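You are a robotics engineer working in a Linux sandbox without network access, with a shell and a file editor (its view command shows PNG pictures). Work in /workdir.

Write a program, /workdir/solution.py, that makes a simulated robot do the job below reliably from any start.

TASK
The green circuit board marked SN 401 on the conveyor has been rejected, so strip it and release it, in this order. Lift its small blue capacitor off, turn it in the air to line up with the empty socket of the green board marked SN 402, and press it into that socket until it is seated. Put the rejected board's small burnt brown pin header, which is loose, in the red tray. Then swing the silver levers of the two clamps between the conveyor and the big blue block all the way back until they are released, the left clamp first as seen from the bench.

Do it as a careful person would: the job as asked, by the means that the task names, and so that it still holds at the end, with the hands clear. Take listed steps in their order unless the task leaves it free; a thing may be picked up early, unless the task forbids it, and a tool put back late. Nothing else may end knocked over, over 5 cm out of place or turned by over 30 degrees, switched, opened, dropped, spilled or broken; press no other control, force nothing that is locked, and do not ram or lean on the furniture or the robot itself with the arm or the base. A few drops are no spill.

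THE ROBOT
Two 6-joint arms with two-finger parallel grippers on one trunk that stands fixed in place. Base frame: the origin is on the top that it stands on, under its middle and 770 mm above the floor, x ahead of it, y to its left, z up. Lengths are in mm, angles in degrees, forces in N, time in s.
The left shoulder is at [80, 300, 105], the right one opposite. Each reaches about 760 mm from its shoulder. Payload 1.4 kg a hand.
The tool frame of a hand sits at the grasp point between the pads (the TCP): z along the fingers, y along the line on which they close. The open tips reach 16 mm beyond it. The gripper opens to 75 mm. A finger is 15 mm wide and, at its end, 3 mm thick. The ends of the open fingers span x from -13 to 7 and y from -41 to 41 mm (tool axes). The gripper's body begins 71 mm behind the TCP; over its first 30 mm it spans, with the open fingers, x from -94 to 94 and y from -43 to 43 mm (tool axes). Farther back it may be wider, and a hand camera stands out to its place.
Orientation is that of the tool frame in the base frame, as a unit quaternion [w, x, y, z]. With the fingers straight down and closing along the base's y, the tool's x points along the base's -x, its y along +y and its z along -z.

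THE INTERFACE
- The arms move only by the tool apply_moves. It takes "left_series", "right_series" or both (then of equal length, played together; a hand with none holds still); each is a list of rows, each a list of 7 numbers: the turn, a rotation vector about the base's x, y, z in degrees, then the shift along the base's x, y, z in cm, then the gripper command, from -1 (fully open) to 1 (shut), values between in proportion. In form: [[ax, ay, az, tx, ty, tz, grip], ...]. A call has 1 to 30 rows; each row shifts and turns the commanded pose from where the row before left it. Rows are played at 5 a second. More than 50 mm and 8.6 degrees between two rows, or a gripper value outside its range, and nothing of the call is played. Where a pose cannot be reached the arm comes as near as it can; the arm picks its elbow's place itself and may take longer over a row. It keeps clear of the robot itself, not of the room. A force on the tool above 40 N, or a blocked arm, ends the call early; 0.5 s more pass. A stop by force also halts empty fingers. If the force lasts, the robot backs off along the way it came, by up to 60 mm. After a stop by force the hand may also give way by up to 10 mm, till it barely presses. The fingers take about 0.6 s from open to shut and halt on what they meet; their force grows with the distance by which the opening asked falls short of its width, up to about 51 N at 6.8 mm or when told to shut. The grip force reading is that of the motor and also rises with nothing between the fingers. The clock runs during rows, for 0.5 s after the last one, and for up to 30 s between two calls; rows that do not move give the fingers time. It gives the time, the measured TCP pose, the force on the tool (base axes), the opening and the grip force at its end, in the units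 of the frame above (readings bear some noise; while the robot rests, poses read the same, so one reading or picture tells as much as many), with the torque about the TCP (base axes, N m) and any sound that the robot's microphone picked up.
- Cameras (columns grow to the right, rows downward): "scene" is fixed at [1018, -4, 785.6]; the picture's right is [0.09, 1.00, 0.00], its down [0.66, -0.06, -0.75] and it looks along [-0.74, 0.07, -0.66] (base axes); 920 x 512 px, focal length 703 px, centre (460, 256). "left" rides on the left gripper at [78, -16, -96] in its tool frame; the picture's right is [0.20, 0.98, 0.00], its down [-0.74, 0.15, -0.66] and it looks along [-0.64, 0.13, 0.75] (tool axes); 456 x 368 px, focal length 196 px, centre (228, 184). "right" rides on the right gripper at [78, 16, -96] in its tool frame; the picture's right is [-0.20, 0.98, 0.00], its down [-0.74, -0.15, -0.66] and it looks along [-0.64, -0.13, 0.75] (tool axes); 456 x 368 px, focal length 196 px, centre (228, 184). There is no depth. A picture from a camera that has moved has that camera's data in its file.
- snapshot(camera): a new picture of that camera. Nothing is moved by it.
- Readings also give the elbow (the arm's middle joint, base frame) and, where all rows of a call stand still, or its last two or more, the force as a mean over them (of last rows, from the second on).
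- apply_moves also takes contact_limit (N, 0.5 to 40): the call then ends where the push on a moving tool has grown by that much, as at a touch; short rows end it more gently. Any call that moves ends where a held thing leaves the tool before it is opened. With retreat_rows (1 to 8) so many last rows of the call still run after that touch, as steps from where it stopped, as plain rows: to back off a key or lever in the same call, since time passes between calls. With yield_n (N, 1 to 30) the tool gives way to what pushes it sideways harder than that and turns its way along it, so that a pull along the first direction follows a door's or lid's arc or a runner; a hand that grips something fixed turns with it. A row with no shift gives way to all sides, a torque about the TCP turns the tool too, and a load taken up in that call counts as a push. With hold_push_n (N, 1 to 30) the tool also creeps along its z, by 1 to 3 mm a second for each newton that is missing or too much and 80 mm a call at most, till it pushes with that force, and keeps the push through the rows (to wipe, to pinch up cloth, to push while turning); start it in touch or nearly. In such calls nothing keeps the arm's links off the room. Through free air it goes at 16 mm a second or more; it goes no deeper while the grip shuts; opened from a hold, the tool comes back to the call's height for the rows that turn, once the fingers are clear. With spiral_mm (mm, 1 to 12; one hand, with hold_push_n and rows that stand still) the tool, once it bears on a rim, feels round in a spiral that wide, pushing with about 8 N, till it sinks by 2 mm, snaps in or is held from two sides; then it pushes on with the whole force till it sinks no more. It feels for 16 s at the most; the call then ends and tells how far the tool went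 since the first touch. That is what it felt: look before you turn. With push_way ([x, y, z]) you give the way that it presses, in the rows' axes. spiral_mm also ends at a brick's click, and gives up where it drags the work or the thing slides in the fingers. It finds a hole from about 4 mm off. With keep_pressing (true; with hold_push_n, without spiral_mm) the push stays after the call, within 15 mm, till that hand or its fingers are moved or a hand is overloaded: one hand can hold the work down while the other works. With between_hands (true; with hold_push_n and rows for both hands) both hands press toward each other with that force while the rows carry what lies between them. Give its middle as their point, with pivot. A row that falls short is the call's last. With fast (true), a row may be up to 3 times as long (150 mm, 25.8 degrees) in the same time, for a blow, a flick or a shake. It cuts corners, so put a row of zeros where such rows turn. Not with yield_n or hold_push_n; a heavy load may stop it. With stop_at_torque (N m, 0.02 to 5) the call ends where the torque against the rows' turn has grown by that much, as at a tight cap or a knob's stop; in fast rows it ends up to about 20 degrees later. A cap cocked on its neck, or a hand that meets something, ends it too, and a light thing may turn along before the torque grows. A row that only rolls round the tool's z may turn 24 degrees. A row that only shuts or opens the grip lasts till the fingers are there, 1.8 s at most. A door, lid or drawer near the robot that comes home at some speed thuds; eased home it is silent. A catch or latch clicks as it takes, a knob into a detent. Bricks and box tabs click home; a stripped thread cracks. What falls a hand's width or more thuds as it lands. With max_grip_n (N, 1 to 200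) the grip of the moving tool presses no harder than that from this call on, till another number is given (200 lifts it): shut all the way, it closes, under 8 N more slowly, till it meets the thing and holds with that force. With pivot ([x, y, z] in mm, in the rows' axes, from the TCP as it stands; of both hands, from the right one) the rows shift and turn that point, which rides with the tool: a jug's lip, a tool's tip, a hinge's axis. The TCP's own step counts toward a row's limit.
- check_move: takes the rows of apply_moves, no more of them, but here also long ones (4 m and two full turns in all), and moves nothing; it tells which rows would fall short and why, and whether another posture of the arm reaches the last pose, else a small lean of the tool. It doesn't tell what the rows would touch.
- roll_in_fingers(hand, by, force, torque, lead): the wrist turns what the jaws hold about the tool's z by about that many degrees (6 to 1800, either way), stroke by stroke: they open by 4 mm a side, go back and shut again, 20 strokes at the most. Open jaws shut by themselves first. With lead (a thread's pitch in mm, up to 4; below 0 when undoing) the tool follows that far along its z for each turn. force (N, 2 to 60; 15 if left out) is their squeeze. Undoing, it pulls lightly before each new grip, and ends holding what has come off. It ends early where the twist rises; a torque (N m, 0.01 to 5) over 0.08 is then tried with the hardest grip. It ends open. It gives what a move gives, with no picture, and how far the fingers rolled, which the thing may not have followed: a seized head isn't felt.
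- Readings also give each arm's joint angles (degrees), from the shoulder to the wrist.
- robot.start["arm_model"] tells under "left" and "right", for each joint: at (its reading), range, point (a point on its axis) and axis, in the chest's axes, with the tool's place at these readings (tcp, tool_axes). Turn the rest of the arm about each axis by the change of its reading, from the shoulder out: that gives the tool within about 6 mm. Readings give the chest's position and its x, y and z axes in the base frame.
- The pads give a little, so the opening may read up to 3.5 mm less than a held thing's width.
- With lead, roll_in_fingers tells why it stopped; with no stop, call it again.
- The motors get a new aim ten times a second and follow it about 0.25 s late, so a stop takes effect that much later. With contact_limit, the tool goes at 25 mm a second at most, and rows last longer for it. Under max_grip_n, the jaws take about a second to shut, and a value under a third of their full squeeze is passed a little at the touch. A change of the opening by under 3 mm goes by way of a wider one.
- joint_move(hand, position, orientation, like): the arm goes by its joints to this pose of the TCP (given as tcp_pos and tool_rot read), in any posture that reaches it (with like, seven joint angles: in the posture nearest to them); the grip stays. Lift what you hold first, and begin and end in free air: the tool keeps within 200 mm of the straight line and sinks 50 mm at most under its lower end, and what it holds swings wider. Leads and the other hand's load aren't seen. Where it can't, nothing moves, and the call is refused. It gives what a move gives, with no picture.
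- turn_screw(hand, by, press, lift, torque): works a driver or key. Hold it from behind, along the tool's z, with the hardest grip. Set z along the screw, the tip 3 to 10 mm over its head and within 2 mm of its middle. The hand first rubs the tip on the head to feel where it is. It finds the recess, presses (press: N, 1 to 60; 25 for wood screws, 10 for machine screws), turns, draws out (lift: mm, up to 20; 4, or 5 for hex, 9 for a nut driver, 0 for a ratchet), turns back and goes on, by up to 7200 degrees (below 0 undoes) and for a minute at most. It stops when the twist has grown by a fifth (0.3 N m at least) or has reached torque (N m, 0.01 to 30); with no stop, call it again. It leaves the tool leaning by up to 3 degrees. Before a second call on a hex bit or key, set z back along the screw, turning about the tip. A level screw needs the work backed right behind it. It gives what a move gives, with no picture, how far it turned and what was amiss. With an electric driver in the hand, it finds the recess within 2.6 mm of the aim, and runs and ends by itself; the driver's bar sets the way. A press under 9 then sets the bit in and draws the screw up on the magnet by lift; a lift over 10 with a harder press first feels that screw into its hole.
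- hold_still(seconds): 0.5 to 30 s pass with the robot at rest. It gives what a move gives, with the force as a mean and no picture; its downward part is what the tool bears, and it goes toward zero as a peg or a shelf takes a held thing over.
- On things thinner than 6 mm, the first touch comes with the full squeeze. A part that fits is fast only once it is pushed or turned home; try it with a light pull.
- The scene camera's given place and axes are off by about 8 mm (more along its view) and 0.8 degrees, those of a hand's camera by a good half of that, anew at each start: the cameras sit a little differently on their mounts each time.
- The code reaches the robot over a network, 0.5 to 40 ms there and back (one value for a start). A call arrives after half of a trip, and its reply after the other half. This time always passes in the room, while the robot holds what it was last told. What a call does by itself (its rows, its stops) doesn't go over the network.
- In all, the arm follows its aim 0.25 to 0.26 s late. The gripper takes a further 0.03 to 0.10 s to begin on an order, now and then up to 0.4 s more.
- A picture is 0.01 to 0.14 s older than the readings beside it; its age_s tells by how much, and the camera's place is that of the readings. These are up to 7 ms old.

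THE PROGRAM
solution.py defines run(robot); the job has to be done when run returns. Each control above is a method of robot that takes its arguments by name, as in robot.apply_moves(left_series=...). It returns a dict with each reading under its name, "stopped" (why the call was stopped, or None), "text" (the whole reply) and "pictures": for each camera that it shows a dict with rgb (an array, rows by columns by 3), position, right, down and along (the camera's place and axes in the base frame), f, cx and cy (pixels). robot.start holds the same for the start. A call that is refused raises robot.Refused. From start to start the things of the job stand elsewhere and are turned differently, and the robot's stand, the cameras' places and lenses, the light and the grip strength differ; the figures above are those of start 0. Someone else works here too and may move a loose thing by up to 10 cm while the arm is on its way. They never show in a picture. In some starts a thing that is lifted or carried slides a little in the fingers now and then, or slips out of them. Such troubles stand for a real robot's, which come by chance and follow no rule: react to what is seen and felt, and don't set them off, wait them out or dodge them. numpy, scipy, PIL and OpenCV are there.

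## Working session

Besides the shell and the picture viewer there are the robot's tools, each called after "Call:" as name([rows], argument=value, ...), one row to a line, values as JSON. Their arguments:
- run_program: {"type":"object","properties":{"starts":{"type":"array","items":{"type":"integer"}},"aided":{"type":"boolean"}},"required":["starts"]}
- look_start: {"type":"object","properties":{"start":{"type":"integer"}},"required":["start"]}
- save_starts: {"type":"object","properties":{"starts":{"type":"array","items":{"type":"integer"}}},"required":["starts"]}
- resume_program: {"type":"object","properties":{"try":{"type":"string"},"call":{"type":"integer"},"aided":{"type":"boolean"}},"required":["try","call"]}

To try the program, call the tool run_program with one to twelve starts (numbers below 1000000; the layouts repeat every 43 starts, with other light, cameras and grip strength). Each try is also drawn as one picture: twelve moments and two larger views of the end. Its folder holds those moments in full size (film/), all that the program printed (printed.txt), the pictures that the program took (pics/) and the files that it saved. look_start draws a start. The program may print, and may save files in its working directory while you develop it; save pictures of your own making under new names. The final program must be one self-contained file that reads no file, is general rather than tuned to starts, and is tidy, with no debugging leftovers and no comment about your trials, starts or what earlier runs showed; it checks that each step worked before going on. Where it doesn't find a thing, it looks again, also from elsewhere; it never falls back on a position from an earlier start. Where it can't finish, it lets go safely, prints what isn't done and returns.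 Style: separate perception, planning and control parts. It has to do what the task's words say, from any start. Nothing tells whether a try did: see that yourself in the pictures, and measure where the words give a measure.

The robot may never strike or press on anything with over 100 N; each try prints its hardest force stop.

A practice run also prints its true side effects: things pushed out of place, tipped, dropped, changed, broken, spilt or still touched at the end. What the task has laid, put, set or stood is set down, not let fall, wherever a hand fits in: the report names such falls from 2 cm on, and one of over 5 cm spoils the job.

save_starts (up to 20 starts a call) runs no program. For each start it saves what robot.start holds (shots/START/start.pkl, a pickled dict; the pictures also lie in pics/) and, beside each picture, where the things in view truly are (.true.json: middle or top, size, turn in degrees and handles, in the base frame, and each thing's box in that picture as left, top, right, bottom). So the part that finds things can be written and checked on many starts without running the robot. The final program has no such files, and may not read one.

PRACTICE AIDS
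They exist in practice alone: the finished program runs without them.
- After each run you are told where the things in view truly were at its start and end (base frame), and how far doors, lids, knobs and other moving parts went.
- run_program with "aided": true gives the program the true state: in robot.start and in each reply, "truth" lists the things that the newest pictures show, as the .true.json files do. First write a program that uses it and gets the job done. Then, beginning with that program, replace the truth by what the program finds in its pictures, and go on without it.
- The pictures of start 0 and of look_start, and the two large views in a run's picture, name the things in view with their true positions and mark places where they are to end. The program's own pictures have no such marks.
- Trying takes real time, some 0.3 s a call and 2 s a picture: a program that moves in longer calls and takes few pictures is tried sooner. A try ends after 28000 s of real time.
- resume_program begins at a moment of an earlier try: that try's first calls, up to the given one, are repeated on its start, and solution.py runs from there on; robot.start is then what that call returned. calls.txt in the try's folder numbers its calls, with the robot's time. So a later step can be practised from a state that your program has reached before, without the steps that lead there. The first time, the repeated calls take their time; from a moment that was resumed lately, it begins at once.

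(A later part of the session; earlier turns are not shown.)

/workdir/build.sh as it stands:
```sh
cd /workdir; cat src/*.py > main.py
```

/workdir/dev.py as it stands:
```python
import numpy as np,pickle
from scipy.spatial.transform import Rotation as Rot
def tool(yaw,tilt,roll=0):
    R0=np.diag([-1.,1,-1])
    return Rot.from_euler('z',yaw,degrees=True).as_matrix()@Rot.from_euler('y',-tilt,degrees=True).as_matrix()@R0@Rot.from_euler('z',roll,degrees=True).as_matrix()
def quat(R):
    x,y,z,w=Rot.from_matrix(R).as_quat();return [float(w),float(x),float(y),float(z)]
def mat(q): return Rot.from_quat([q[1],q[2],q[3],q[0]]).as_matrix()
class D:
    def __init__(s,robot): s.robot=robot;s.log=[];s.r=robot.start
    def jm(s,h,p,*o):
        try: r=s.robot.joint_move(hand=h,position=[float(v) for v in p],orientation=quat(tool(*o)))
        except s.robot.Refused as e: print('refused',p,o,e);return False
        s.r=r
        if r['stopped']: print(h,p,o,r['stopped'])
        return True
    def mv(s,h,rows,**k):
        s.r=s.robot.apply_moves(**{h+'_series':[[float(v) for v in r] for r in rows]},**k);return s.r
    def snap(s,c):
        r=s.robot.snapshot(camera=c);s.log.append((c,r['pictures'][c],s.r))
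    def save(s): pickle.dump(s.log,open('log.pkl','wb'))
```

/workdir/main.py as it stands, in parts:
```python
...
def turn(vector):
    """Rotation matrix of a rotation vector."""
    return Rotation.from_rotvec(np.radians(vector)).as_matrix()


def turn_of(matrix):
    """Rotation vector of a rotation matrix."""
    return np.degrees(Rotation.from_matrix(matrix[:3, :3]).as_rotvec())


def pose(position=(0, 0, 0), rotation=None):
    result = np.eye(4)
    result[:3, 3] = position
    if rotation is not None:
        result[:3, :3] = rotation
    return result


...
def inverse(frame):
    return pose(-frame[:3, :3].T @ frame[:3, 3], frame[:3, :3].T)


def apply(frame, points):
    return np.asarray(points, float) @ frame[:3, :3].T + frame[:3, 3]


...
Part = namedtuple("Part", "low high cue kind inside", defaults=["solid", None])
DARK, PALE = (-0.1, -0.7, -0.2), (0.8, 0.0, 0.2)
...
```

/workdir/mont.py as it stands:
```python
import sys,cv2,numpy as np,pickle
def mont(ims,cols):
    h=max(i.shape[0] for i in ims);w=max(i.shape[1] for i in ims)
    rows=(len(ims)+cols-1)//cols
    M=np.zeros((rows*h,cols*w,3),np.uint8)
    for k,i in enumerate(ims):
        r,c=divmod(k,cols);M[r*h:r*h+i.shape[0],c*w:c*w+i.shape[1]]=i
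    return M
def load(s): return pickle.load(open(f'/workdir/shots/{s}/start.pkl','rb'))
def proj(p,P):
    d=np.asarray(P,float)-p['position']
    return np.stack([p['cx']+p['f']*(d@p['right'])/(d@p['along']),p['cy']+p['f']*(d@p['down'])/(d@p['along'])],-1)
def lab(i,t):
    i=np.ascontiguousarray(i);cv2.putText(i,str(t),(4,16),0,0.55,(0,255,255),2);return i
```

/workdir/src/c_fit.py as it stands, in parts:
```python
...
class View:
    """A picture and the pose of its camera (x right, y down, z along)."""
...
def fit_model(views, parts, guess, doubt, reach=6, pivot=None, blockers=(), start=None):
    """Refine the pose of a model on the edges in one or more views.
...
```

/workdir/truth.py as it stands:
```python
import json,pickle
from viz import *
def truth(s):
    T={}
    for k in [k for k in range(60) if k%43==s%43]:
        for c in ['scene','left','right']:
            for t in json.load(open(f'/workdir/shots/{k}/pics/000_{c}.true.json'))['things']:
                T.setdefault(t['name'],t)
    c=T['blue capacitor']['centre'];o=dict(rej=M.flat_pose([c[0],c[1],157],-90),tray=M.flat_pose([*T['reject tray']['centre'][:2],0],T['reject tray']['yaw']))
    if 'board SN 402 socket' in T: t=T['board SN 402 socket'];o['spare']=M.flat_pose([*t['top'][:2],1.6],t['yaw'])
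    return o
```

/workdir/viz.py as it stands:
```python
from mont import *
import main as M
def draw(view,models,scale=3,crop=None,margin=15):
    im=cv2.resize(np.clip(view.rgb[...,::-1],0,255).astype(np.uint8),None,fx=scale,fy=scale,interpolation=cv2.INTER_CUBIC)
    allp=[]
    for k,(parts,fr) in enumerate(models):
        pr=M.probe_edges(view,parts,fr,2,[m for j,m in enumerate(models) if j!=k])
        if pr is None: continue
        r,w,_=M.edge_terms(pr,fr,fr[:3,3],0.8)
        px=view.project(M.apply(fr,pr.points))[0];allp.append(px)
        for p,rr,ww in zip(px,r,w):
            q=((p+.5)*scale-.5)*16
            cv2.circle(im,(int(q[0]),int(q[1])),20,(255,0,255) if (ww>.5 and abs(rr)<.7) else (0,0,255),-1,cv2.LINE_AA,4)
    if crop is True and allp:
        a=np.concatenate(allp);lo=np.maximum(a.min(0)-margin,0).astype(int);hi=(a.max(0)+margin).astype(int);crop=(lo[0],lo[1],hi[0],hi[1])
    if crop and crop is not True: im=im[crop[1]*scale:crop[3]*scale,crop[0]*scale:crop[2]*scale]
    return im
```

```bash
cd /workdir; export OMP_NUM_THREADS=1; cat > src/k_chain.py <<'E'


# --------------------------------------------------------------------------------------
# Planning: the arm's kinematics, the room, and ways through it.
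# --------------------------------------------------------------------------------------


def tool_axes(heading, tilt, roll=0.0):
    """Fingers that lean forward from straight down; at no roll the camera is underneath."""
    return Rotation.from_euler("ZYZ", [heading, 180 - tilt, roll], degrees=True).as_matrix()


class Chain:
    """An arm's six joints: heading, shoulder, elbow, wrist pitch, wrist sway and roll."""

    AXES = np.array([[0, 0, 1], [0, 1, 0], [0, 1, 0], [0, 1, 0], [1, 0, 0], [0, 0, 1]], float)

    def __init__(self, model, chest):
        moving = [k for k, (low, high) in enumerate(model["range"]) if high > low]
        points = np.array(model["point"])[moving] + chest
        axes = np.array(model["axis"])[moving]
        tool = pose(np.add(model["tcp"], chest),
                    Rotation.from_matrix(np.transpose(model["tool_axes"])).as_matrix())
        wrist = points[5] + axes[5] * np.dot(points[4] - points[5], axes[5])
        self.foot = np.r_[points[0, :2], points[1, 2]]
        self.hand = apply(inverse(tool), wrist)
        self.links = np.linalg.norm(np.diff([self.foot, *points[1:4], wrist], axis=0), axis=1)
        joints = self.joints_for(tool)
        signs = np.sign(np.einsum("kij,kj,ki->k", self.frames(joints)[:6, :3, :3], self.AXES, axes))
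        spans = np.array(model["range"])[moving] - np.array(model["at"])[moving, None]
        self.limits = np.sort(joints[:, None] + signs[:, None] * spans, axis=1)

    def frames(self, joints):
        """The frame after each joint, and the tool's; for one posture or an array of them."""
        joints = np.asarray(joints, float)
        steps = np.tile(np.eye(4), joints.shape[:-1] + (7, 1, 1))
        steps[..., :6, :3, :3] = turn((joints[..., None] * self.AXES).reshape(-1, 3)).reshape(
            joints.shape + (3, 3))
        steps[..., 0, :3, 3] = self.foot
        steps[..., 1, 0, 3] = self.links[0]
        steps[..., 2:5, 2, 3] = self.links[1:]
        steps[..., 6, :3, 3] = -self.hand
        for k in range(1, 7):
            steps[..., k, :, :] = steps[..., k - 1, :, :] @ steps[..., k, :, :]
        return steps

    def tool(self, joints):
        return self.frames(joints)[..., 6, :, :]

    def joints_for(self, tool):
        """The posture with the elbow up for a tool pose, or None where the arm is too short."""
        wrist = apply(tool, self.hand) - self.foot
        heading = np.arctan2(wrist[1], wrist[0])
        local = turn([0, 0, -np.degrees(heading)]) @ tool[:3, :3]
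        pitch = np.arctan2(local[0, 2], local[2, 2]) % (2 * np.pi)
        sway = -np.arcsin(np.clip(local[1, 2], -1, 1))
        roll = np.arctan2(local[1, 0], local[1, 1])
        offset, upper, fore, last = self.links
        out = np.hypot(*wrist[:2]) - offset - last * np.sin(pitch)
        up = wrist[2] - last * np.cos(pitch)
        cosine = (out ** 2 + up ** 2 - upper ** 2 - fore ** 2) / (2 * upper * fore)
        if abs(cosine) > 1:
            return None
        elbow = np.arccos(cosine)
        shoulder = np.arctan2(out, up) - np.arctan2(fore * np.sin(elbow), upper + fore * cosine)
        return np.degrees([heading, shoulder, elbow, pitch - shoulder - elbow, sway, roll])

    def slack(self, joints):
        """How far the nearest joint is from its end."""
        return np.minimum(joints - self.limits[:, 0], self.limits[:, 1] - joints).min(-1)
E
sh build.sh; cat > t3.py <<'E'
from truth import *
from dev import mat,tool
import glob
np.set_printoptions(precision=2,suppress=True,linewidth=150)
print(np.abs(M.tool_axes(20,30,40)-tool(20,30,40)).max())
for s in (0,9):
  st=load(s)
  for h in ('left','right'):
    c=M.Chain(st['arm_model'][h],np.array(st['chest position']));print(c.foot,c.hand,c.links,c.limits.T)
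L=pickle.load(open('runs/010_start9/log.pkl','rb'))
for h,p,r in L[1:]:
    c=M.Chain(st['arm_model'][h],np.array(st['chest position']))
    T=M.pose(r[h+'_tcp_pos'],mat(r[h+'_tool_rot']));q=c.joints_for(T)
    print(h,q,np.delete(r[h+'_joint angles'],2),np.abs(c.tool(q)-T).max().round(3))
E
python t3.py
```

```text
1.6653345369377348e-16
[ 60.  300.1 104.9] [ -43.97   -0.05 -166.28] [ 20.   264.01 252.2   73.97] [[-173.    -88.    -11.76  -74.24  -88.   -118.01]
 [ 148.    118.    161.24  101.76   88.    117.99]]
[  60.  -299.9  104.9] [ -44.08    0.03 -166.33] [ 20.   264.06 252.22  73.98] [[-147.99  -88.    -11.77  -74.25  -88.   -117.99]
 [ 173.01  118.    161.23  101.75   88.    118.01]]
[ 60.  300.1 104.9] [ -44.      0.06 -166.3 ] [ 20.   264.03 252.23  74.04] [[-173.    -88.01  -11.75  -74.25  -88.   -117.99]
 [ 148.    117.99  161.25  101.75   88.    118.01]]
[  60.  -299.9  104.9] [ -43.95   -0.   -166.32] [ 20.   263.98 252.22  74.03] [[-148.    -88.    -11.78  -74.22  -88.   -117.99]
 [ 173.    118.    161.22  101.78   88.    118.01]]
left [-51.18   2.79 101.57  80.59  -0.4    8.35] [ 51.2   2.8 115.4  66.8  90.4  -8.3] 0.0
left [-52.7  -15.3  106.33  74.21   0.05   0.37] [ 52.7 -15.3 120.1  60.4  89.9  -0.4] 0.0
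left [-34.49 -14.58 112.23  74.48  33.64  75.68] [ 34.5 -14.6 126.   60.7  56.3 -75.7] 0.0
left [-71.61 -14.6  112.32  74.44 -33.94 -76.18] [ 71.7 -14.5 126.   60.7 123.9  76.2] 0.0
left [-53.09 -45.47 139.29  41.43  -0.33  -0.44] [ 53.  -45.5 153.1  27.6  90.2   0.4] 0.0
left [-26.01  21.68  32.77  94.9   -0.34  -0.15] [26.  21.8 46.4 81.2 90.3  0.1] 0.0
left [-19.06  19.44  49.22  70.13  18.41  19.62] [ 19.1  19.5  63.   56.3  71.6 -19.6] 0.0
left [-26.09  14.79  64.96  45.67  -0.17   0.29] [26.1 14.7 78.8 31.9 90.2 -0.3] 0.0
right [ 51.18   2.96 101.52  80.84   0.38  -8.35] [ 51.2   2.9 115.4  67.   90.4  -8.4] 0.0
right [70.23 26.98 59.55 78.39 -0.1  -0.21] [70.3 27.  73.3 64.6 90.  -0.2] 0.0
right [80.26 24.57 70.14 71.91 32.32 65.67] [ 80.2  24.6  83.8  58.2 122.3  65.6] 0.0
right [ 60.3   24.69  69.81  72.16 -32.5  -65.94] [ 60.3  24.7  83.6  58.3  57.5 -65.9] 0.0
right [ 70.32   4.48 107.84  22.97  -0.07  -0.19] [ 70.4   4.5 121.6   9.2  90.   -0.2] 0.0
right [38.87 36.94 31.97 56.45  0.11  0.03] [38.9 37.  45.6 42.7 90.2  0.1] 0.0
```

```bash
cd /workdir; export OMP_NUM_THREADS=1; cat > solution.py <<'E'
import sys,os,pickle
sys.path.insert(0,'/workdir')
from dev import *
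from truth import truth
import main as M
def run(robot):
    d=D(robot);s=int(os.getcwd().split('start')[-1]);T=truth(s)
    S=T['spare'][:3,3];C=T['rej'][:3,3];h='left'
    c=M.Chain(robot.start['arm_model'][h],np.array(robot.start['chest position']))
    out=[]
    d.mv(h,[[0,0,0,-4,0,3,-1]]*2)
    d.jm(h,[200,140,70],-60,-5);d.snap(h)
    def wave(p,*o):
        d.jm(h,p,*o);d.mv(h,[[0,0,0,0,0,0,-1]])
        aim=M.pose(p,tool(*o));q0=c.joints_for(aim);rec=[]
        for k,a in enumerate([0,.1,.2,.3,.4,.6,.8,1,1,.9,.8,.7,.6,.5,.4,.3,.2,0,-.3,-.6,-1,-1,-.9,-.8,-.7,-.6,-.5,-.4,-.3,-.2,0,.3]):
            t=c.tool(q0+a*np.array([1,1,1,2,2,2]));r=d.mv(h,[[*M.turn_of(t@M.inverse(aim)),*(t-aim)[:3,3]/10,-1]]);aim=t
            pic=robot.snapshot(camera=h)['pictures'][h] if k in (0,4,7,12,16,18,20,25,29,31) else None
            rec.append((q0,a,r,pic))
        out.append(rec)
    wave(S+[0,0,60],-45,35)
    d.jm(h,[330,150,260],-20,30)
    wave(C+[-30,10,75],-30,45)
    pickle.dump(out,open('wave.pkl','wb'));d.save()
E
```

```text
(no output)
```

Call:
run_program(starts=[2])

```text
start 2: the program ran to its end; ended at 54 s after 92 calls; force stops 0; side effects: none; picture: runs/011_start2/film.png
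truly, at the start (base frame, mm): blue capacitor middle [574.0, 124.0, 174.0], turned -48.0 degrees; board SN 402 socket top [287.0, 63.0, 2.0], turned -61.0 degrees; burnt pin header middle [545.0, 124.0, 162.0], turned -90.0 degrees; reject tray middle [315.0, -224.0, 16.0], turned 95.0 degrees; left swing clamp middle [644.0, 187.0, 199.0], turned to 58.0 degrees (shut 0.0, open 58.0); right swing clamp middle [644.0, 59.0, 198.0], turned to 58.0 degrees (shut 0.0, open 58.0); lamp switch middle [330.0, -445.0, 65.0], turned to 0.0 degrees (shut 0.0, open 90.0); board carrier middle [574.0, -376.0, 156.0], turned -90.0 degrees; main switch middle [255.0, -445.0, 65.0], turned to 90.0 degrees (shut 0.0, open 90.0); board carrier middle [574.0, 124.0, 156.0], turned -90.0 degrees; circuit board middle [574.0, 124.0, 159.0], turned -90.0 degrees; small pin header middle [675.0, -308.0, 165.0], turned -115.0 degrees; reverse button middle [245.0, -520.0, 60.0], slid to -0.0 (shut 0.0, open 3.0); small pin header middle [678.0, -332.0, 165.0], turned -68.0 degrees; small pin header middle [681.0, -356.0, 165.0], turned -71.0 degrees; small pin header middle [675.0, -380.0, 165.0], turned -74.0 degrees
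truly, at the end (base frame, mm): blue capacitor middle [574.0, 124.0, 174.0], turned -48.0 degrees; board SN 402 socket top [287.0, 63.0, 2.0], turned -61.0 degrees; burnt pin header middle [545.0, 124.0, 162.0], turned -90.0 degrees; reject tray middle [315.0, -224.0, 16.0], turned 95.0 degrees; left swing clamp middle [644.0, 187.0, 199.0], turned to 58.0 degrees (shut 0.0, open 58.0); right swing clamp middle [644.0, 59.0, 198.0], turned to 58.0 degrees (shut 0.0, open 58.0); circuit board middle [574.0, 124.0, 159.0], turned -90.0 degrees; board carrier middle [574.0, 124.0, 156.0], turned -90.0 degrees; right socket contact middle [574.0, 98.0, 159.0], slid to -0.0 (shut 0.0, open 2.0); left clamp piston middle [618.0, 192.0, 169.0], slid to 1.6 (shut 0.0, open 4.0); right clamp piston middle [618.0, 65.0, 169.0], slid to 1.6 (shut 0.0, open 4.0); lamp switch middle [330.0, -445.0, 65.0], turned to 0.0 degrees (shut 0.0, open 90.0); board carrier middle [574.0, -376.0, 156.0], turned -90.0 degrees; main switch middle [255.0, -445.0, 65.0], turned to 90.0 degrees (shut 0.0, open 90.0); small pin header middle [675.0, -308.0, 165.0], turned -115.0 degrees; reverse button middle [245.0, -520.0, 60.0], slid to -0.0 (shut 0.0, open 3.0)
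truly, parts that move: left swing clamp turns from 0 (shut) to 58 (open) degrees: 58 at the start, 58 to 58 on the way, 58 at the end; right swing clamp turns from 0 (shut) to 58 (open) degrees: 58 at the start, 58 to 58 on the way, 58 at the end; lamp switch turns from 0 (shut) to 90 (open) degrees: 0 at the start, 0 to 0 on the way, 0 at the end; main switch turns from 0 (shut) to 90 (open) degrees: 90 at the start, 90 to 90 on the way, 90 at the end; reverse button slides from 0 (shut) to 3 (open) mm: -0 at the start, -0 to -0 on the way, -0 at the end; right socket contact slides from 0 (shut) to 2 (open) mm: -0 at the start, -0 to -0 on the way, -0 at the end; left clamp piston slides from 0 (shut) to 4 (open) mm: 1.6 at the start, 1.6 to 1.6 on the way, 1.6 at the end; right clamp piston slides from 0 (shut) to 4 (open) mm: 1.6 at the start, 1.6 to 1.6 on the way, 1.6 at the end
```

```bash
cd /workdir; export OMP_NUM_THREADS=1; cat > src/e_fingers.py <<'E'


# The two fingers as the left hand's camera sees them when they are wide open (tool frame).
FINGER_OUTLINES = np.array([
    [(6.2, -50.4, -26.8), (6, -45, -13.3), (5.8, -40.3, 13.1), (6.4, -37.5, 13.7),
     (-5.1, -37.5, 13.2), (-19.9, -37.6, -3.9)],
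    [(2.8, 58.2, -32.8), (3.6, 47.6, -10.1), (7.2, 39.7, 12.7), (4.9, 38.1, 14.1),
     (-4.8, 37.8, 13.1), (-20.7, 37.3, -6.8)]])
FULL_OPENING = 75.0


def finger_outlines(side, opening):
    closed = (FULL_OPENING - opening) / 2
    outlines = FINGER_OUTLINES + [[[0, closed, 0]], [[0, -closed, 0]]]
    return outlines * [1, 1 if side == "left" else -1, 1]


def finger_parts(side, opening):
    return [Part(start, end, DARK, "line", (outline[0] + outline[-1]) / 2)
            for outline in finger_outlines(side, opening) for start, end in zip(outline, outline[1:])]


def fit_fingers(views, side):
    """Where the open fingers truly are, in views whose cameras are given in the tool frame."""
    parts = finger_parts(side, FULL_OPENING)
    fits = [fit_model(views, parts, np.eye(4), [5, 5, 5, 0.5, 0.5, 0.5], 10, start=pose([x, y, 0]))
            for x, y in itertools.product((-8, 0, 8), repeat=2)]
    return max(fits, key=lambda fit: fit.count)
E
sh build.sh; cat > t3.py <<'E'
from truth import *
from dev import mat,tool
np.set_printoptions(precision=2,suppress=True,linewidth=170)
d='runs/011_start2/';st=load(2);h='left';T=truth(2)
c=M.Chain(st['arm_model'][h],np.array(st['chest position']))
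rd=lambda r:M.pose(r[h+'_tcp_pos'],mat(r[h+'_tool_rot']))
X=M.inverse(rd(st))@M.View(st['pictures'][h]).camera
L=pickle.load(open(d+'log.pkl','rb'));v=M.View(L[0][1]);v.camera=X
f=M.fit_fingers([v],h);print(f.support,f.count,f.pose[:3,3]);mount=M.inverse(f.pose)@X
W=pickle.load(open(d+'wave.pkl','rb'))
for rec,name in zip(W,('spare','rej')):
    g=None
    for q0,a,r,pic in rec:
        q=c.joints_for(rd(r));s=''
        if pic:
            v=M.View(pic);Tr=v.camera@M.inverse(X);v.camera=Tr@mount
            if g is None:
                fs=[M.fit_model([v],M.BOARD,T[name],[20,20,15,5,5,5],10,pivot=Tr[:3,3],start=M.pose([x,y,z])@T[name]) for x in(-8,0,8) for y in (-12,0,12) for z in(-8,0)]
                g=max(fs,key=lambda f:f.count).pose
            f=M.fit_model([v],M.BOARD,g,[20,20,15,5,5,5],4,pivot=Tr[:3,3])
            true=T[name]@M.inverse(f.pose)@Tr
            s=f'{f.support:.2f} {true[:3,3]-Tr[:3,3]} {M.turn_of(true@M.inverse(Tr))}'
        print('%5.2f'%a,q-q0,np.array(r[h+'_ft_force']),s)
E
python t3.py
```

```text
0.989247311827957 92 [ 6.11 -1.34 -0.2 ]
 0.00 [0.02 0.05 0.06 0.21 0.44 0.11] [ 0.4 -0.7 -0.6] 0.91 [ -2.32 -10.33   6.92] [-0.55 -4.26 -1.56]
 0.10 [-0.06 -0.05  0.21  0.11  0.28  0.19] [ 0.8  1.7 -0.8] 
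 0.20 [0.2  0.23 0.21 0.3  0.46 0.24] [-1.6  1.4 -1.3] 
 0.30 [0.41 0.1  0.5  0.37 0.73 0.59] [-3.1  1.  -1.7] 
 0.40 [0.35 0.37 0.46 0.45 0.56 0.53] [-1.2  0.7  0.7] 0.90 [ -2.53 -10.96   7.09] [-0.56 -4.36 -1.61]
 0.60 [0.43 0.74 0.47 0.95 0.82 0.92] [ 0.3 -0.9  1.1] 
 0.80 [0.56 0.69 0.84 1.19 1.06 1.2 ] [ 0.  -1.4  0.2] 
 1.00 [0.83 1.   0.92 1.71 1.58 1.45] [ 0.2 -0.7  1.4] 0.91 [ -2.01 -10.68   6.7 ] [-0.65 -4.32 -1.46]
 1.00 [0.84 1.05 0.94 1.72 1.67 1.6 ] [-1.2  1.3  0. ] 
 0.90 [0.83 1.09 0.88 1.74 1.66 1.59] [ 1.1 -1.6 -0.3] 
 0.80 [0.75 0.97 0.8  1.6  1.6  1.53] [-0.1  0.3 -0.9] 
 0.70 [0.68 0.79 0.6  1.7  1.59 1.5 ] [-0.8  0.8 -1.9] 
 0.60 [0.82 0.64 0.58 1.44 1.65 1.29] [-1.   0.  -1.6] 0.90 [ -2.05 -10.23   6.47] [-0.55 -4.32 -1.55]
 0.50 [0.55 0.73 0.28 1.53 1.22 1.15] [-0.2  1.2 -1.8] 
 0.40 [0.29 0.28 0.66 0.9  0.87 0.82] [ 2.2 -1.3  0.8] 
 0.30 [0.43 0.33 0.31 0.88 1.07 0.94] [-1.6  2.3 -0.4] 
 0.20 [0.32 0.43 0.23 0.74 0.91 0.66] [ 0.9 -0.2 -0.5] 0.90 [-1.6  -9.91  6.73] [-0.53 -4.28 -1.44]
 0.00 [0.16 0.13 0.15 0.3  0.54 0.33] [ 0.   0.6 -1.3] 
-0.30 [-0.38 -0.08 -0.53 -0.22 -0.53 -0.48] [ 1.9 -3.   0.5] 0.92 [-1.43 -9.36  7.04] [-0.65 -3.87 -1.53]
-0.60 [-0.59 -0.45 -0.7  -0.71 -1.03 -0.75] [ 0.   0.6 -0.6] 
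-1.00 [-1.05 -1.07 -0.89 -1.75 -1.83 -1.66] [ 1.6 -1.5  0.4] 0.93 [-2.48 -9.44  7.03] [-0.32 -3.81 -1.4 ]
-1.00 [-1.06 -1.06 -0.9  -1.75 -1.84 -1.67] [ 2.4 -1.3  0.7] 
-0.90 [-1.02 -1.16 -0.59 -1.78 -1.88 -1.66] [ 1.3 -1.4  0. ] 
-0.80 [-0.86 -1.05 -0.6  -1.63 -1.84 -1.68] [-2.7  2.7 -1.7] 
-0.70 [-0.81 -1.   -0.52 -1.62 -1.74 -1.6 ] [-0.8 -0.6  0.8] 
-0.60 [-0.68 -0.82 -0.39 -1.46 -1.51 -1.34] [ 0.4 -1.5  0. ] 0.94 [ -3.16 -10.79   7.99] [-0.49 -4.05 -1.48]
-0.50 [-0.65 -0.82 -0.27 -1.47 -1.41 -1.23] [ 0.1 -1.7  0.2] 
-0.40 [-0.43 -0.51 -0.43 -0.87 -1.11 -0.84] [-0.8 -0.6 -0.2] 
-0.30 [-0.37 -0.37 -0.22 -0.83 -1.02 -0.74] [ 0.2 -0.1  0.7] 
-0.20 [ 0.01 -0.33 -0.1  -0.67 -0.36 -0.37] [0.2 0.  0.7] 0.92 [ -2.55 -10.32   7.8 ] [-0.57 -4.16 -1.5 ]
 0.00 [ 0.01 -0.19  0.21 -0.36 -0.28 -0.38] [-0.5  0.9  1.2] 
 0.30 [0.27 0.38 0.34 0.22 0.37 0.44] [-2.6  1.7 -1.3] 0.90 [ -2.57 -10.87   7.03] [-0.53 -4.35 -1.6 ]
 0.00 [-0.06 -0.19  0.08  0.21 -0.51 -0.26] [-3.5  0.2 -2. ] 0.70 [-1.46 -4.42  8.02] [ 1.51 -4.04 -0.97]
 0.10 [ 0.09 -0.16  0.47  0.05 -0.2   0.02] [ 1.6 -0.8  1.6] 
 0.20 [ 0.11 -0.16  0.73 -0.01  0.19  0.02] [ 1.8 -0.5  1.7] 
 0.30 [0.18 0.01 0.5  0.36 0.21 0.32] [-3.6  1.4 -1.9] 
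 0.40 [0.38 0.17 0.52 0.65 0.58 0.38] [-5.9  2.1 -3.8] 0.68 [-1.53 -5.28  7.63] [ 1.55 -4.11 -1.02]
 0.60 [0.64 0.52 0.84 1.05 0.89 0.9 ] [ 5.6 -1.9  2.7] 
 0.80 [0.66 0.8  0.48 1.63 1.14 1.5 ] [-1.9  0.6  0.3] 
 1.00 [0.85 0.86 0.93 1.87 1.74 1.59] [-7.7  0.7 -4.2] 0.66 [-1.25 -5.45  6.91] [ 1.73 -4.15 -0.88]
 1.00 [0.92 0.93 0.83 1.89 1.78 1.64] [-3.9  0.6 -3.1] 
 0.90 [0.92 1.05 0.67 2.05 1.79 1.66] [ 1.8 -0.6  1.3] 
 0.80 [0.69 1.06 0.5  1.98 1.55 1.61] [ 3.3 -1.1  1.2] 
 0.70 [0.63 0.67 0.84 1.47 1.55 1.31] [ 5.5 -1.6  4.2] 
 0.60 [0.42 0.51 0.92 1.17 1.19 1.23] [ 5.8 -0.6  2.9] 0.68 [-0.52 -3.43  6.95] [ 1.56 -3.99 -0.89]
 0.50 [0.36 0.59 0.27 1.26 1.14 1.18] [-1.2  0.8 -2.3] 
 0.40 [0.36 0.45 0.64 0.77 1.01 0.84] [ 4.2 -1.   2.5] 
 0.30 [0.28 0.28 0.6  0.61 0.59 0.81] [ 1.7 -0.6 -0.2] 
 0.20 [ 0.22  0.41 -0.03  0.73  0.55  0.49] [ 3.7 -0.4  2.5] 0.69 [-0.92 -3.24  7.22] [ 1.53 -4.03 -0.86]
 0.00 [-0.05  0.11 -0.21  0.32  0.04  0.16] [ 6.1 -1.3  3.3] 
-0.30 [-0.22  0.03 -1.02  0.04 -0.18 -0.14] [-2.6  2.2 -0.7] 0.73 [-0.98 -2.88  8.26] [ 1.43 -4.03 -0.93]
-0.60 [-0.68 -0.24 -0.97 -0.48 -1.19 -0.84] [-2.2  0.7 -1.3] 
-1.00 [-0.94 -0.34 -1.92 -0.99 -1.71 -1.61] [-3.   1.1 -3. ] 0.75 [-1.68 -2.68  7.48] [ 1.38 -3.86 -0.94]
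-1.00 [-0.9  -0.54 -1.56 -1.3  -1.57 -1.6 ] [-0.6 -0.6 -1.7] 
-0.90 [-0.88 -0.72 -0.91 -1.72 -1.68 -1.56] [ 5.2 -1.   2.7] 
-0.80 [-0.77 -0.86 -0.5  -1.89 -1.63 -1.59] [ 4.2 -0.5  1.5] 
-0.70 [-0.86 -0.69 -0.83 -1.37 -1.64 -1.56] [-1.8 -0.6 -1.5] 
-0.60 [-0.65 -0.73 -0.44 -1.4  -1.49 -1.17] [-4.3  0.6 -1.7] 0.76 [-2.18 -5.06  8.94] [ 1.41 -4.   -1.1 ]
-0.50 [-0.38 -0.34 -1.07 -0.7  -0.95 -1.13] [-4.9  1.1 -3.4] 
-0.40 [-0.42 -0.42 -0.14 -0.92 -1.07 -1.13] [ 4.9 -1.1  3.9] 
-0.30 [-0.33 -0.4  -0.12 -0.69 -0.85 -1.02] [ 3.2 -1.1  2.5] 
-0.20 [-0.17 -0.49  0.49 -0.94 -0.49 -0.63] [ 4.7 -1.1  2.6] 0.72 [-1.93 -5.35  8.42] [ 1.53 -4.01 -1.04]
 0.00 [ 0.04 -0.02  0.03 -0.08 -0.12 -0.31] [-5.4  0.9 -3.8] 
 0.30 [0.33 0.32 0.19 0.59 0.58 0.46] [ 4.  -0.9  2.5] 0.69 [-1.05 -5.16  8.49] [ 1.5 -4.2 -1. ]
```

```bash
cd /workdir; export OMP_NUM_THREADS=1; cat > solution.py <<'E'
import sys,os,pickle
sys.path.insert(0,'/workdir')
from dev import *
from truth import truth
import main as M
def run(robot):
    d=D(robot);s=int(os.getcwd().split('start')[-1]);T=truth(s)
    S=T['spare'][:3,3];C=T['rej'][:3,3];h='left'
    c=M.Chain(robot.start['arm_model'][h],np.array(robot.start['chest position']))
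    out=[]
    d.mv(h,[[0,0,0,-4,0,3,-1]]*2)
    def wave(p,*o):
        d.jm(h,p,*o);aim=M.pose(p,tool(*o));rec=[('jm',aim.copy(),d.r)]
        def still(n):
            for k in range(n): rec.append(('still',aim.copy(),robot.hold_still(seconds=0.5)))
        still(4)
        for n,v in [(1,[0,0,-1]),(1,[0,0,-1]),(1,[1,0,0]),(1,[0,1,0]),(1,[0,-.1,0]),(1,[0,-.1,0]),(10,[0,0,5]),(10,[0,0,-5]),(10,[0,3,0]),(10,[0,-3,0]),(10,[-3,0,0]),(10,[3,0,0])]:
            aim[:3,3]+=v
            rec.append((f'{n} {v}',aim.copy(),d.mv(h,[[0,0,0,*np.array(v)/n/10,-1]]*n)));still(3)
        out.append(rec)
    wave(S+[0,0,60],-45,35)
    d.jm(h,[330,150,260],-20,30)
    wave(C+[-30,10,75],-30,45)
    pickle.dump(out,open('wave.pkl','wb'))
E
```

```text
(no output)
```

Call:
run_program(starts=[2])

```text
start 2: the program ran to its end; ended at 124 s after 108 calls; force stops 0; side effects: none; picture: runs/012_start2/film.png
truly, at the start (base frame, mm): blue capacitor middle [574.0, 124.0, 174.0], turned -48.0 degrees; board SN 402 socket top [287.0, 63.0, 2.0], turned -61.0 degrees; burnt pin header middle [545.0, 124.0, 162.0], turned -90.0 degrees; reject tray middle [315.0, -224.0, 16.0], turned 95.0 degrees; left swing clamp middle [644.0, 187.0, 199.0], turned to 58.0 degrees (shut 0.0, open 58.0); right swing clamp middle [644.0, 59.0, 198.0], turned to 58.0 degrees (shut 0.0, open 58.0); lamp switch middle [330.0, -445.0, 65.0], turned to 0.0 degrees (shut 0.0, open 90.0); board carrier middle [574.0, -376.0, 156.0], turned -90.0 degrees; main switch middle [255.0, -445.0, 65.0], turned to 90.0 degrees (shut 0.0, open 90.0); board carrier middle [574.0, 124.0, 156.0], turned -90.0 degrees; circuit board middle [574.0, 124.0, 159.0], turned -90.0 degrees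; small pin header middle [675.0, -308.0, 165.0], turned -115.0 degrees; reverse button middle [245.0, -520.0, 60.0], slid to -0.0 (shut 0.0, open 3.0); small pin header middle [678.0, -332.0, 165.0], turned -68.0 degrees; small pin header middle [681.0, -356.0, 165.0], turned -71.0 degrees; small pin header middle [675.0, -380.0, 165.0], turned -74.0 degrees
truly, at the end (base frame, mm): blue capacitor middle [574.0, 124.0, 174.0], turned -48.0 degrees; board SN 402 socket top [287.0, 63.0, 2.0], turned -61.0 degrees; burnt pin header middle [545.0, 124.0, 162.0], turned -90.0 degrees; reject tray middle [315.0, -224.0, 16.0], turned 95.0 degrees; left swing clamp middle [644.0, 187.0, 199.0], turned to 58.0 degrees (shut 0.0, open 58.0); circuit board middle [574.0, 124.0, 159.0], turned -90.0 degrees; board carrier middle [574.0, 124.0, 156.0], turned -90.0 degrees; lamp switch middle [330.0, -445.0, 65.0], turned to 0.0 degrees (shut 0.0, open 90.0); board carrier middle [574.0, -376.0, 156.0], turned -90.0 degrees; main switch middle [255.0, -445.0, 65.0], turned to 90.0 degrees (shut 0.0, open 90.0); small pin header middle [675.0, -308.0, 165.0], turned -115.0 degrees; reverse button middle [245.0, -520.0, 60.0], slid to -0.0 (shut 0.0, open 3.0); small pin header middle [678.0, -332.0, 165.0], turned -68.0 degrees; small pin header middle [681.0, -356.0, 165.0], turned -71.0 degrees; small pin header middle [675.0, -380.0, 165.0], turned -74.0 degrees; small pin header middle [704.0, -312.0, 165.0], turned -77.0 degrees
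truly, parts that move: left swing clamp turns from 0 (shut) to 58 (open) degrees: 58 at the start, 58 to 58 on the way, 58 at the end; right swing clamp turns from 0 (shut) to 58 (open) degrees: 58 at the start, 58 to 58 on the way, 58 at the end; lamp switch turns from 0 (shut) to 90 (open) degrees: 0 at the start, 0 to 0 on the way, 0 at the end; main switch turns from 0 (shut) to 90 (open) degrees: 90 at the start, 90 to 90 on the way, 90 at the end; reverse button slides from 0 (shut) to 3 (open) mm: -0 at the start, -0 to -0 on the way, -0 at the end
```

```bash
cd /workdir; export OMP_NUM_THREADS=1; cat > t4.py <<'E'
from truth import *
from dev import mat,tool
import glob
np.set_printoptions(precision=2,suppress=True,linewidth=170)
d=sorted(glob.glob('runs/*'))[-1]+'/';st=load(2);h='left'
c=M.Chain(st['arm_model'][h],np.array(st['chest position']))
rd=lambda r:M.pose(r[h+'_tcp_pos'],mat(r[h+'_tool_rot']))
for rec in pickle.load(open(d+'wave.pkl','rb')):
    for n,aim,r in rec:
        print('%-16s'%n,r['time'],(rd(r)-aim)[:3,3],c.joints_for(rd(r))-c.joints_for(aim),r[h+'_ft_force'])
E
python t4.py
```

```text
jm               2.3 [ 0.1 -0.9 -0.5] [-0.09  0.26 -0.14 -0.05  0.06  0.17] [2.2, -2.3, 0.7]
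still            3.3 [-0.3 -1.2 -0.2] [-0.16  0.12 -0.02 -0.16  0.07  0.1 ] [1.6, -1.8, 0.3]
still            4.3 [-0.4 -1.2 -0.2] [-0.17  0.1  -0.01 -0.16  0.06  0.08] [1.6, -2.0, 0.2]
still            5.3 [-0.4 -1.1 -0.3] [-0.16  0.09  0.02 -0.18  0.07  0.1 ] [1.4, -2.0, 0.7]
still            6.3 [-0.4 -1.1 -0.3] [-0.16  0.09  0.02 -0.18  0.07  0.1 ] [1.3, -0.5, -0.7]
1 [0, 0, -1]     7.0 [-1.3  0.2 -0.7] [-0.15  0.08 -0.05  0.32 -0.01  0.08] [1.3, -1.5, 0.2]
still            8.0 [-1.3  0.3 -0.7] [-0.14  0.06 -0.04  0.33  0.    0.09] [2.2, -1.7, 0.5]
still            9.0 [-1.3  0.3 -0.7] [-0.14  0.06 -0.04  0.33  0.    0.09] [2.3, -1.4, -0.3]
still            10.0 [-1.3  0.3 -0.8] [-0.14  0.07 -0.02  0.3   0.    0.09] [1.4, -1.6, 0.8]
1 [0, 0, -1]     10.7 [-1.1  0.4  0.1] [-0.1   0.   -0.17  0.51 -0.    0.02] [1.1, -1.8, 1.2]
still            11.8 [-1.1  0.5  0. ] [-0.08 -0.   -0.14  0.48  0.    0.03] [1.3, -1.1, 1.3]
still            12.8 [-1.1  0.5  0. ] [-0.08 -0.   -0.14  0.48  0.    0.03] [1.1, -1.1, 0.8]
still            13.8 [-1.1  0.5 -0.1] [-0.08  0.   -0.12  0.46  0.    0.03] [0.9, -1.5, 0.8]
1 [1, 0, 0]      14.5 [-1.9  0.7 -0.2] [-0.18 -0.15  0.03  0.46 -0.05 -0.04] [0.5, 0.0, 1.0]
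still            15.5 [-2.   0.6 -0.1] [-0.21 -0.15  0.01  0.48 -0.07 -0.07] [-0.1, 0.0, 0.4]
still            16.5 [-2.1  0.6 -0.1] [-0.22 -0.17  0.03  0.48 -0.08 -0.08] [0.5, -1.3, 0.3]
still            17.5 [-2.1  0.6 -0.2] [-0.22 -0.16  0.04  0.46 -0.08 -0.08] [0.1, -0.5, 0.2]
1 [0, 1, 0]      18.2 [-1.9 -0.2 -0.4] [-0.34 -0.03  0.01  0.3  -0.2  -0.2 ] [0.7, -0.3, 1.2]
still            19.2 [-1.9 -0.1 -0.4] [-0.32 -0.05  0.02  0.3  -0.19 -0.19] [-0.1, -1.4, 0.8]
still            20.2 [-2.  -0.1 -0.5] [-0.34 -0.06  0.05  0.28 -0.2  -0.21] [0.1, 0.2, 0.7]
still            21.2 [-2.  -0.1 -0.5] [-0.34 -0.06  0.05  0.28 -0.2  -0.21] [0.1, -0.4, 1.1]
1 [0, -0.1, 0]   21.9 [-2.   0.1 -0.5] [-0.31 -0.09  0.08  0.28 -0.18 -0.18] [0.2, -0.5, 0.4]
still            23.0 [-2.   0.1 -0.6] [-0.31 -0.08  0.1   0.26 -0.18 -0.18] [0.5, -0.1, 0.0]
still            24.0 [-2.   0.1 -0.6] [-0.31 -0.08  0.1   0.26 -0.18 -0.18] [0.0, 0.1, 0.0]
still            25.0 [-1.5  0.1 -0.4] [-0.2   0.05 -0.11  0.43 -0.08 -0.11] [-1.8, 1.6, -0.3]
1 [0, -0.1, 0]   25.7 [-1.3  0.3 -0.5] [-0.14  0.06 -0.09  0.4  -0.04 -0.06] [-1.5, 1.4, -1.1]
still            26.7 [-1.3  0.2 -0.5] [-0.16  0.08 -0.11  0.4  -0.05 -0.07] [-2.3, 1.0, -0.1]
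still            27.7 [-1.2  0.2 -0.4] [-0.24  0.04 -0.06  0.33 -0.28 -0.19] [-2.2, 0.0, -0.1]
still            28.7 [-1.2  0.2 -0.4] [-0.24  0.04 -0.06  0.33 -0.28 -0.19] [-0.9, 0.7, 0.4]
10 [0, 0, 5]     31.2 [ 0.2 -1.1 -1. ] [-0.17  0.2   0.12 -0.43 -0.15 -0.11] [-0.7, -0.9, -2.5]
still            32.2 [ 0.3 -1.2 -0.9] [-0.17  0.23  0.07 -0.41 -0.15 -0.11] [0.9, 0.2, -2.2]
still            33.2 [ 0.3 -1.2 -0.8] [-0.17  0.22  0.05 -0.39 -0.15 -0.11] [0.8, -0.6, -0.7]
still            34.2 [ 0.3 -1.2 -0.7] [-0.17  0.21  0.04 -0.36 -0.15 -0.11] [-0.1, -0.7, -1.8]
10 [0, 0, -5]    36.8 [-0.9  0.   0.7] [-0.16 -0.01 -0.27  0.54 -0.13 -0.16] [1.0, -1.3, 0.2]
still            37.8 [-0.9  0.   0.6] [-0.16  0.   -0.25  0.51 -0.13 -0.16] [1.0, -0.5, 1.6]
still            38.8 [-1.   0.1  0.6] [-0.16 -0.03 -0.23  0.52 -0.13 -0.16] [0.9, -1.0, 0.4]
still            39.8 [-1.   0.1  0.5] [-0.16 -0.02 -0.21  0.49 -0.13 -0.16] [0.1, -0.8, 1.4]
10 [0, 3, 0]     42.3 [-0.3  0.4 -0.8] [-0.08  0.18 -0.09  0.22 -0.26 -0.31] [1.8, -2.3, -0.7]
still            43.3 [-0.3  0.5 -0.9] [-0.07  0.17 -0.06  0.2  -0.26 -0.29] [0.3, -1.3, 0.3]
still            44.3 [-0.3  0.5 -0.9] [-0.07  0.17 -0.06  0.2  -0.26 -0.29] [1.3, -1.4, 1.4]
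still            45.3 [-0.3  0.5 -0.9] [-0.07  0.17 -0.06  0.2  -0.26 -0.29] [0.9, -2.5, 0.3]
10 [0, -3, 0]    47.8 [-0.9  1.3 -0.7] [-0.03 -0.08  0.11  0.27 -0.16 -0.02] [-1.9, 2.0, -0.4]
still            48.8 [-0.9  1.2 -0.7] [-0.05 -0.06  0.09  0.27 -0.17 -0.04] [-1.2, 1.2, -1.1]
still            49.8 [-0.8  1.2 -0.6] [-0.03 -0.05  0.06  0.29 -0.16 -0.02] [0.1, 1.4, 0.5]
still            50.8 [-0.8  1.1 -0.6] [-0.01 -0.14  0.2   0.1  -0.09 -0.02] [-1.7, 1.5, 0.0]
10 [-3, 0, 0]    53.3 [ 0.7 -0.2 -0.6] [ 0.07  0.38 -0.29  0.16  0.08  0.27] [1.9, -0.7, -0.2]
still            54.3 [ 0.6 -0.1 -0.6] [ 0.07  0.35 -0.26  0.16  0.08  0.27] [2.2, -0.8, 0.4]
still            55.3 [ 0.5 -0.3 -0.2] [ 0.06  0.22 -0.19  0.07  0.13  0.25] [1.5, 0.2, 0.7]
still            56.4 [ 0.5 -0.3 -0.2] [ 0.06  0.22 -0.19  0.07  0.13  0.25] [1.4, -0.7, 0.5]
10 [3, 0, 0]     58.9 [-1.2  0.5 -0.1] [-0.06 -0.12  0.04  0.27  0.07  0.04] [-0.9, 1.4, -0.8]
still            59.9 [-1.2  0.4  0. ] [-0.1  -0.19  0.12  0.16  0.    0.01] [-0.9, 1.3, -0.7]
still            60.9 [-1.2  0.4  0. ] [-0.1  -0.19  0.12  0.16  0.    0.01] [-1.4, 0.4, -1.0]
still            61.9 [-1.1  0.4  0.1] [-0.09 -0.18  0.09  0.18  0.01  0.03] [-1.7, 0.7, -0.5]
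jm               64.2 [-1.7  0.6  1.8] [-0.04 -0.22 -0.17  0.46 -0.19 -0.11] [-0.6, 0.0, 0.8]
still            65.2 [-1.5  0.7  0.5] [-0.02 -0.18  0.04  0.33 -0.16 -0.09] [-0.2, 0.6, 1.2]
still            66.2 [-1.5  0.7  0.4] [-0.02 -0.2   0.08  0.3  -0.16 -0.09] [0.4, 0.1, 0.6]
still            67.2 [-1.5  0.7  0.3] [-0.02 -0.21  0.12  0.27 -0.16 -0.09] [-0.1, -0.1, 0.8]
still            68.2 [-1.5  0.7  0.3] [-0.02 -0.21  0.12  0.27 -0.16 -0.09] [0.0, -0.1, 1.5]
1 [0, 0, -1]     69.0 [-1.4  1.5 -0.9] [ 0.08 -0.21  0.34  0.2  -0.14 -0.13] [-2.6, -0.3, -2.1]
still            70.0 [-1.4  1.5 -0.8] [ 0.03 -0.34  0.56  0.01 -0.29 -0.13] [-0.1, 0.1, -0.3]
still            71.0 [-1.4  1.5 -0.7] [ 0.03 -0.33  0.52  0.04 -0.29 -0.13] [-0.7, -0.4, -0.4]
still            72.0 [-1.4  1.5 -0.7] [ 0.03 -0.33  0.52  0.04 -0.29 -0.13] [0.0, 0.9, 0.1]
1 [0, 0, -1]     72.7 [-1.3  1.3  0.2] [ 0.01 -0.17  0.06  0.33 -0.3  -0.15] [-2.0, 1.1, -1.1]
still            73.7 [-1.2  1.3  0.2] [ 0.02 -0.14  0.02  0.35 -0.3  -0.15] [-1.8, 1.0, -1.6]
still            74.7 [-1.2  1.2  0.3] [ 0.   -0.12 -0.04  0.38 -0.31 -0.15] [-2.5, 1.6, -0.2]
still            75.7 [-1.2  1.2  0.3] [ 0.   -0.12 -0.04  0.38 -0.31 -0.15] [-2.3, 0.8, -0.4]
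1 [1, 0, 0]      76.4 [-1.5  1.3  0.4] [ 0.05 -0.19  0.05  0.38 -0.13 -0.06] [-2.5, 0.8, -1.0]
still            77.4 [-1.4  1.4  0.4] [ 0.07 -0.17  0.01  0.39 -0.12 -0.04] [-2.7, 0.7, -1.2]
still            78.4 [-1.4  1.4  0.4] [ 0.07 -0.17  0.01  0.39 -0.12 -0.04] [-3.1, 0.4, -1.2]
still            79.4 [-1.4  1.4  0.4] [ 0.07 -0.17  0.01  0.39 -0.12 -0.04] [-2.8, 0.6, -1.9]
1 [0, 1, 0]      80.1 [-1.   1.2  0.4] [ 0.06 -0.03 -0.19  0.46 -0.13 -0.05] [0.3, -0.3, 1.2]
still            81.1 [-1.   1.2  0.4] [ 0.06 -0.03 -0.19  0.46 -0.13 -0.05] [0.6, -0.2, 0.9]
still            82.2 [-1.   1.2  0.3] [ 0.06 -0.05 -0.15  0.43 -0.13 -0.05] [-0.1, -0.6, 1.0]
still            83.2 [-1.   1.2  0.3] [ 0.06 -0.05 -0.15  0.43 -0.13 -0.05] [-0.3, 0.0, 1.2]
1 [0, -0.1, 0]   83.9 [-1.   1.3  0.3] [ 0.07 -0.05 -0.13  0.43 -0.12 -0.04] [1.1, -0.7, 0.1]
still            84.9 [-1.   1.3  0.2] [ 0.07 -0.07 -0.09  0.4  -0.12 -0.04] [-0.5, -0.4, 0.0]
still            85.9 [-1.   1.3  0.2] [ 0.07 -0.07 -0.09  0.4  -0.12 -0.04] [0.6, -0.4, 2.0]
still            86.9 [-0.9  1.3  0.1] [ 0.08 -0.05 -0.09  0.38 -0.11 -0.04] [-0.6, -0.5, 2.4]
1 [0, -0.1, 0]   87.6 [-0.6  1.  -0.4] [ 0.05 -0.2   0.34 -0.05 -0.12 -0.04] [4.0, -1.2, 2.6]
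still            88.6 [-0.6  1.  -0.9] [ 0.06 -0.11  0.27  0.04 -0.11 -0.03] [1.6, -1.0, 2.6]
still            89.6 [-0.6  1.  -0.9] [ 0.06 -0.11  0.27  0.04 -0.11 -0.03] [1.6, -0.5, 2.7]
still            90.6 [-1.   1.  -1.1] [ 0.04 -0.25  0.53 -0.08 -0.12 -0.04] [1.2, -0.3, 1.9]
10 [0, 0, 5]     93.1 [0.5 0.1 0.8] [-0.02 -0.36  0.6  -0.66 -0.18 -0.08] [-4.0, 0.6, -3.4]
still            94.1 [0.5 0.1 0.8] [ 0.03 -0.35  0.58 -0.64  0.    0.02] [-3.8, 0.7, -2.8]
still            95.1 [0.5 0.1 0.9] [ 0.02 -0.48  0.82 -0.86 -0.01  0.01] [-3.5, 1.1, -3.3]
still            96.1 [0.6 0.1 0.9] [ 0.03 -0.45  0.78 -0.84 -0.01  0.01] [-4.1, 0.5, -2.6]
10 [0, 0, -5]    98.7 [-0.6  0.6 -1.1] [ 0.01  0.24 -0.37  0.57 -0.14 -0.08] [5.3, -1.4, 2.8]
still            99.7 [-0.6  0.6 -1.1] [ 0.01  0.24 -0.37  0.57 -0.14 -0.08] [4.0, -1.0, 2.3]
still            100.7 [-0.6  0.6 -1.1] [ 0.01  0.24 -0.37  0.57 -0.14 -0.08] [3.3, -1.0, 3.3]
still            101.7 [-0.7  0.6 -1.1] [ 0.    0.22 -0.32  0.55 -0.15 -0.08] [3.7, -1.0, 0.9]
10 [0, 3, 0]     104.2 [-1.   0.9 -2.2] [ 0.02 -0.19  0.63 -0.12 -0.18 -0.18] [-1.7, -0.4, -0.6]
still            105.2 [-0.9  0.9 -2.1] [ 0.02 -0.15  0.55 -0.07 -0.18 -0.17] [-0.8, 0.1, -1.1]
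still            106.2 [-0.9  0.9 -2. ] [ 0.02 -0.14  0.51 -0.04 -0.18 -0.17] [-0.4, -0.1, -1.0]
still            107.2 [-0.9  0.9 -1.9] [ 0.02 -0.27  0.74 -0.25 -0.19 -0.18] [-1.1, -0.1, -1.6]
10 [0, -3, 0]    109.7 [-0.3  1.2  0.6] [ 0.14 -0.34  0.45 -0.26  0.08  0.09] [-4.0, 1.9, -3.0]
still            110.7 [-0.3  1.2  0.7] [ 0.14 -0.32  0.41 -0.23  0.08  0.09] [-3.8, 0.9, -3.3]
still            111.7 [-0.3  1.1  0.7] [ 0.13 -0.32  0.4  -0.23  0.07  0.08] [-3.6, 0.2, -2.7]
still            112.7 [-0.3  1.1  0.7] [ 0.13 -0.32  0.4  -0.23  0.07  0.08] [-3.1, 1.9, -2.4]
10 [-3, 0, 0]    115.2 [-0.3  0.9 -0.7] [ 0.11 -0.1   0.25 -0.03  0.1   0.16] [6.7, -1.6, 4.2]
still            116.2 [-0.3  0.9 -0.9] [ 0.11 -0.12  0.33 -0.09  0.1   0.16] [4.2, -0.7, 3.5]
still            117.2 [-0.4  0.9 -0.9] [ 0.1  -0.15  0.38 -0.11  0.1   0.16] [3.4, -1.2, 2.4]
still            118.2 [-0.4  0.9 -0.9] [ 0.1  -0.15  0.38 -0.11  0.1   0.16] [3.4, -0.8, 2.6]
10 [3, 0, 0]     120.8 [-0.2 -0.1  1.3] [-0.02 -0.3   0.3  -0.3   0.02  0.1 ] [-4.2, 1.3, -2.6]
still            121.8 [0.  0.1 1.3] [ 0.01 -0.25  0.24 -0.27  0.04  0.12] [-4.6, 0.9, -2.9]
still            122.8 [0.  0.1 1.4] [ 0.01 -0.24  0.19 -0.24  0.04  0.12] [-3.8, 1.6, -2.2]
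still            123.8 [0.1 0.1 1.4] [ 0.02 -0.21  0.15 -0.23  0.05  0.12] [-4.1, 1.3, -3.5]
```

```bash
cd /workdir; export OMP_NUM_THREADS=1; cat > t3.py <<'E'
from mont import *
L=pickle.load(open('runs/007_start0/log.pkl','rb'))
ims=[]
for i,(c,p,r) in enumerate(L):
    print(i,c,r['left_gripper_width'],r['left_tcp_pos'])
for i in (9,10,11,12):
    c,p,r=L[i];im=(255*(p['rgb'][128:,:,::-1]/255.)**.6).astype(np.uint8);im=cv2.resize(im,None,fx=2,fy=2,interpolation=cv2.INTER_CUBIC)
    ims.append(lab(im,r['left_gripper_width']))
cv2.imwrite('v/m.png',mont(ims,2))
E
python t3.py
```

```text
0 left 75.0 [280.8, 112.1, 42.4]
1 left 75.0 [289.4, 104.9, 38.4]
2 left 75.0 [288.1, 105.3, 41.2]
3 left 75.0 [266.8, 73.6, 41.3]
4 left 75.0 [294.3, 135.4, 41.2]
5 left 75.0 [260.1, 170.6, 41.1]
6 left 75.0 [258.0, 168.6, 45.6]
7 left 75.0 [305.8, 93.0, 45.1]
8 left 75.0 [226.0, 73.4, 45.8]
9 left 75.0 [222.6, 67.7, 44.5]
10 left 56.0 [299.4, 96.5, 52.4]
11 left 37.9 [299.4, 96.6, 52.4]
12 left 19.0 [299.9, 97.2, 52.1]
13 left 0.0 [299.8, 96.5, 52.6]
14 left 74.5 [518.9, 141.0, 248.9]
15 left 74.5 [540.5, 149.5, 251.4]
16 left 74.5 [505.5, 144.8, 216.4]
17 left 74.5 [516.3, 101.1, 221.9]
18 left 74.5 [601.9, 149.2, 265.9]
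19 right 74.5 [431.2, 301.1, 269.9]
20 right 74.5 [431.2, 301.0, 270.0]
```

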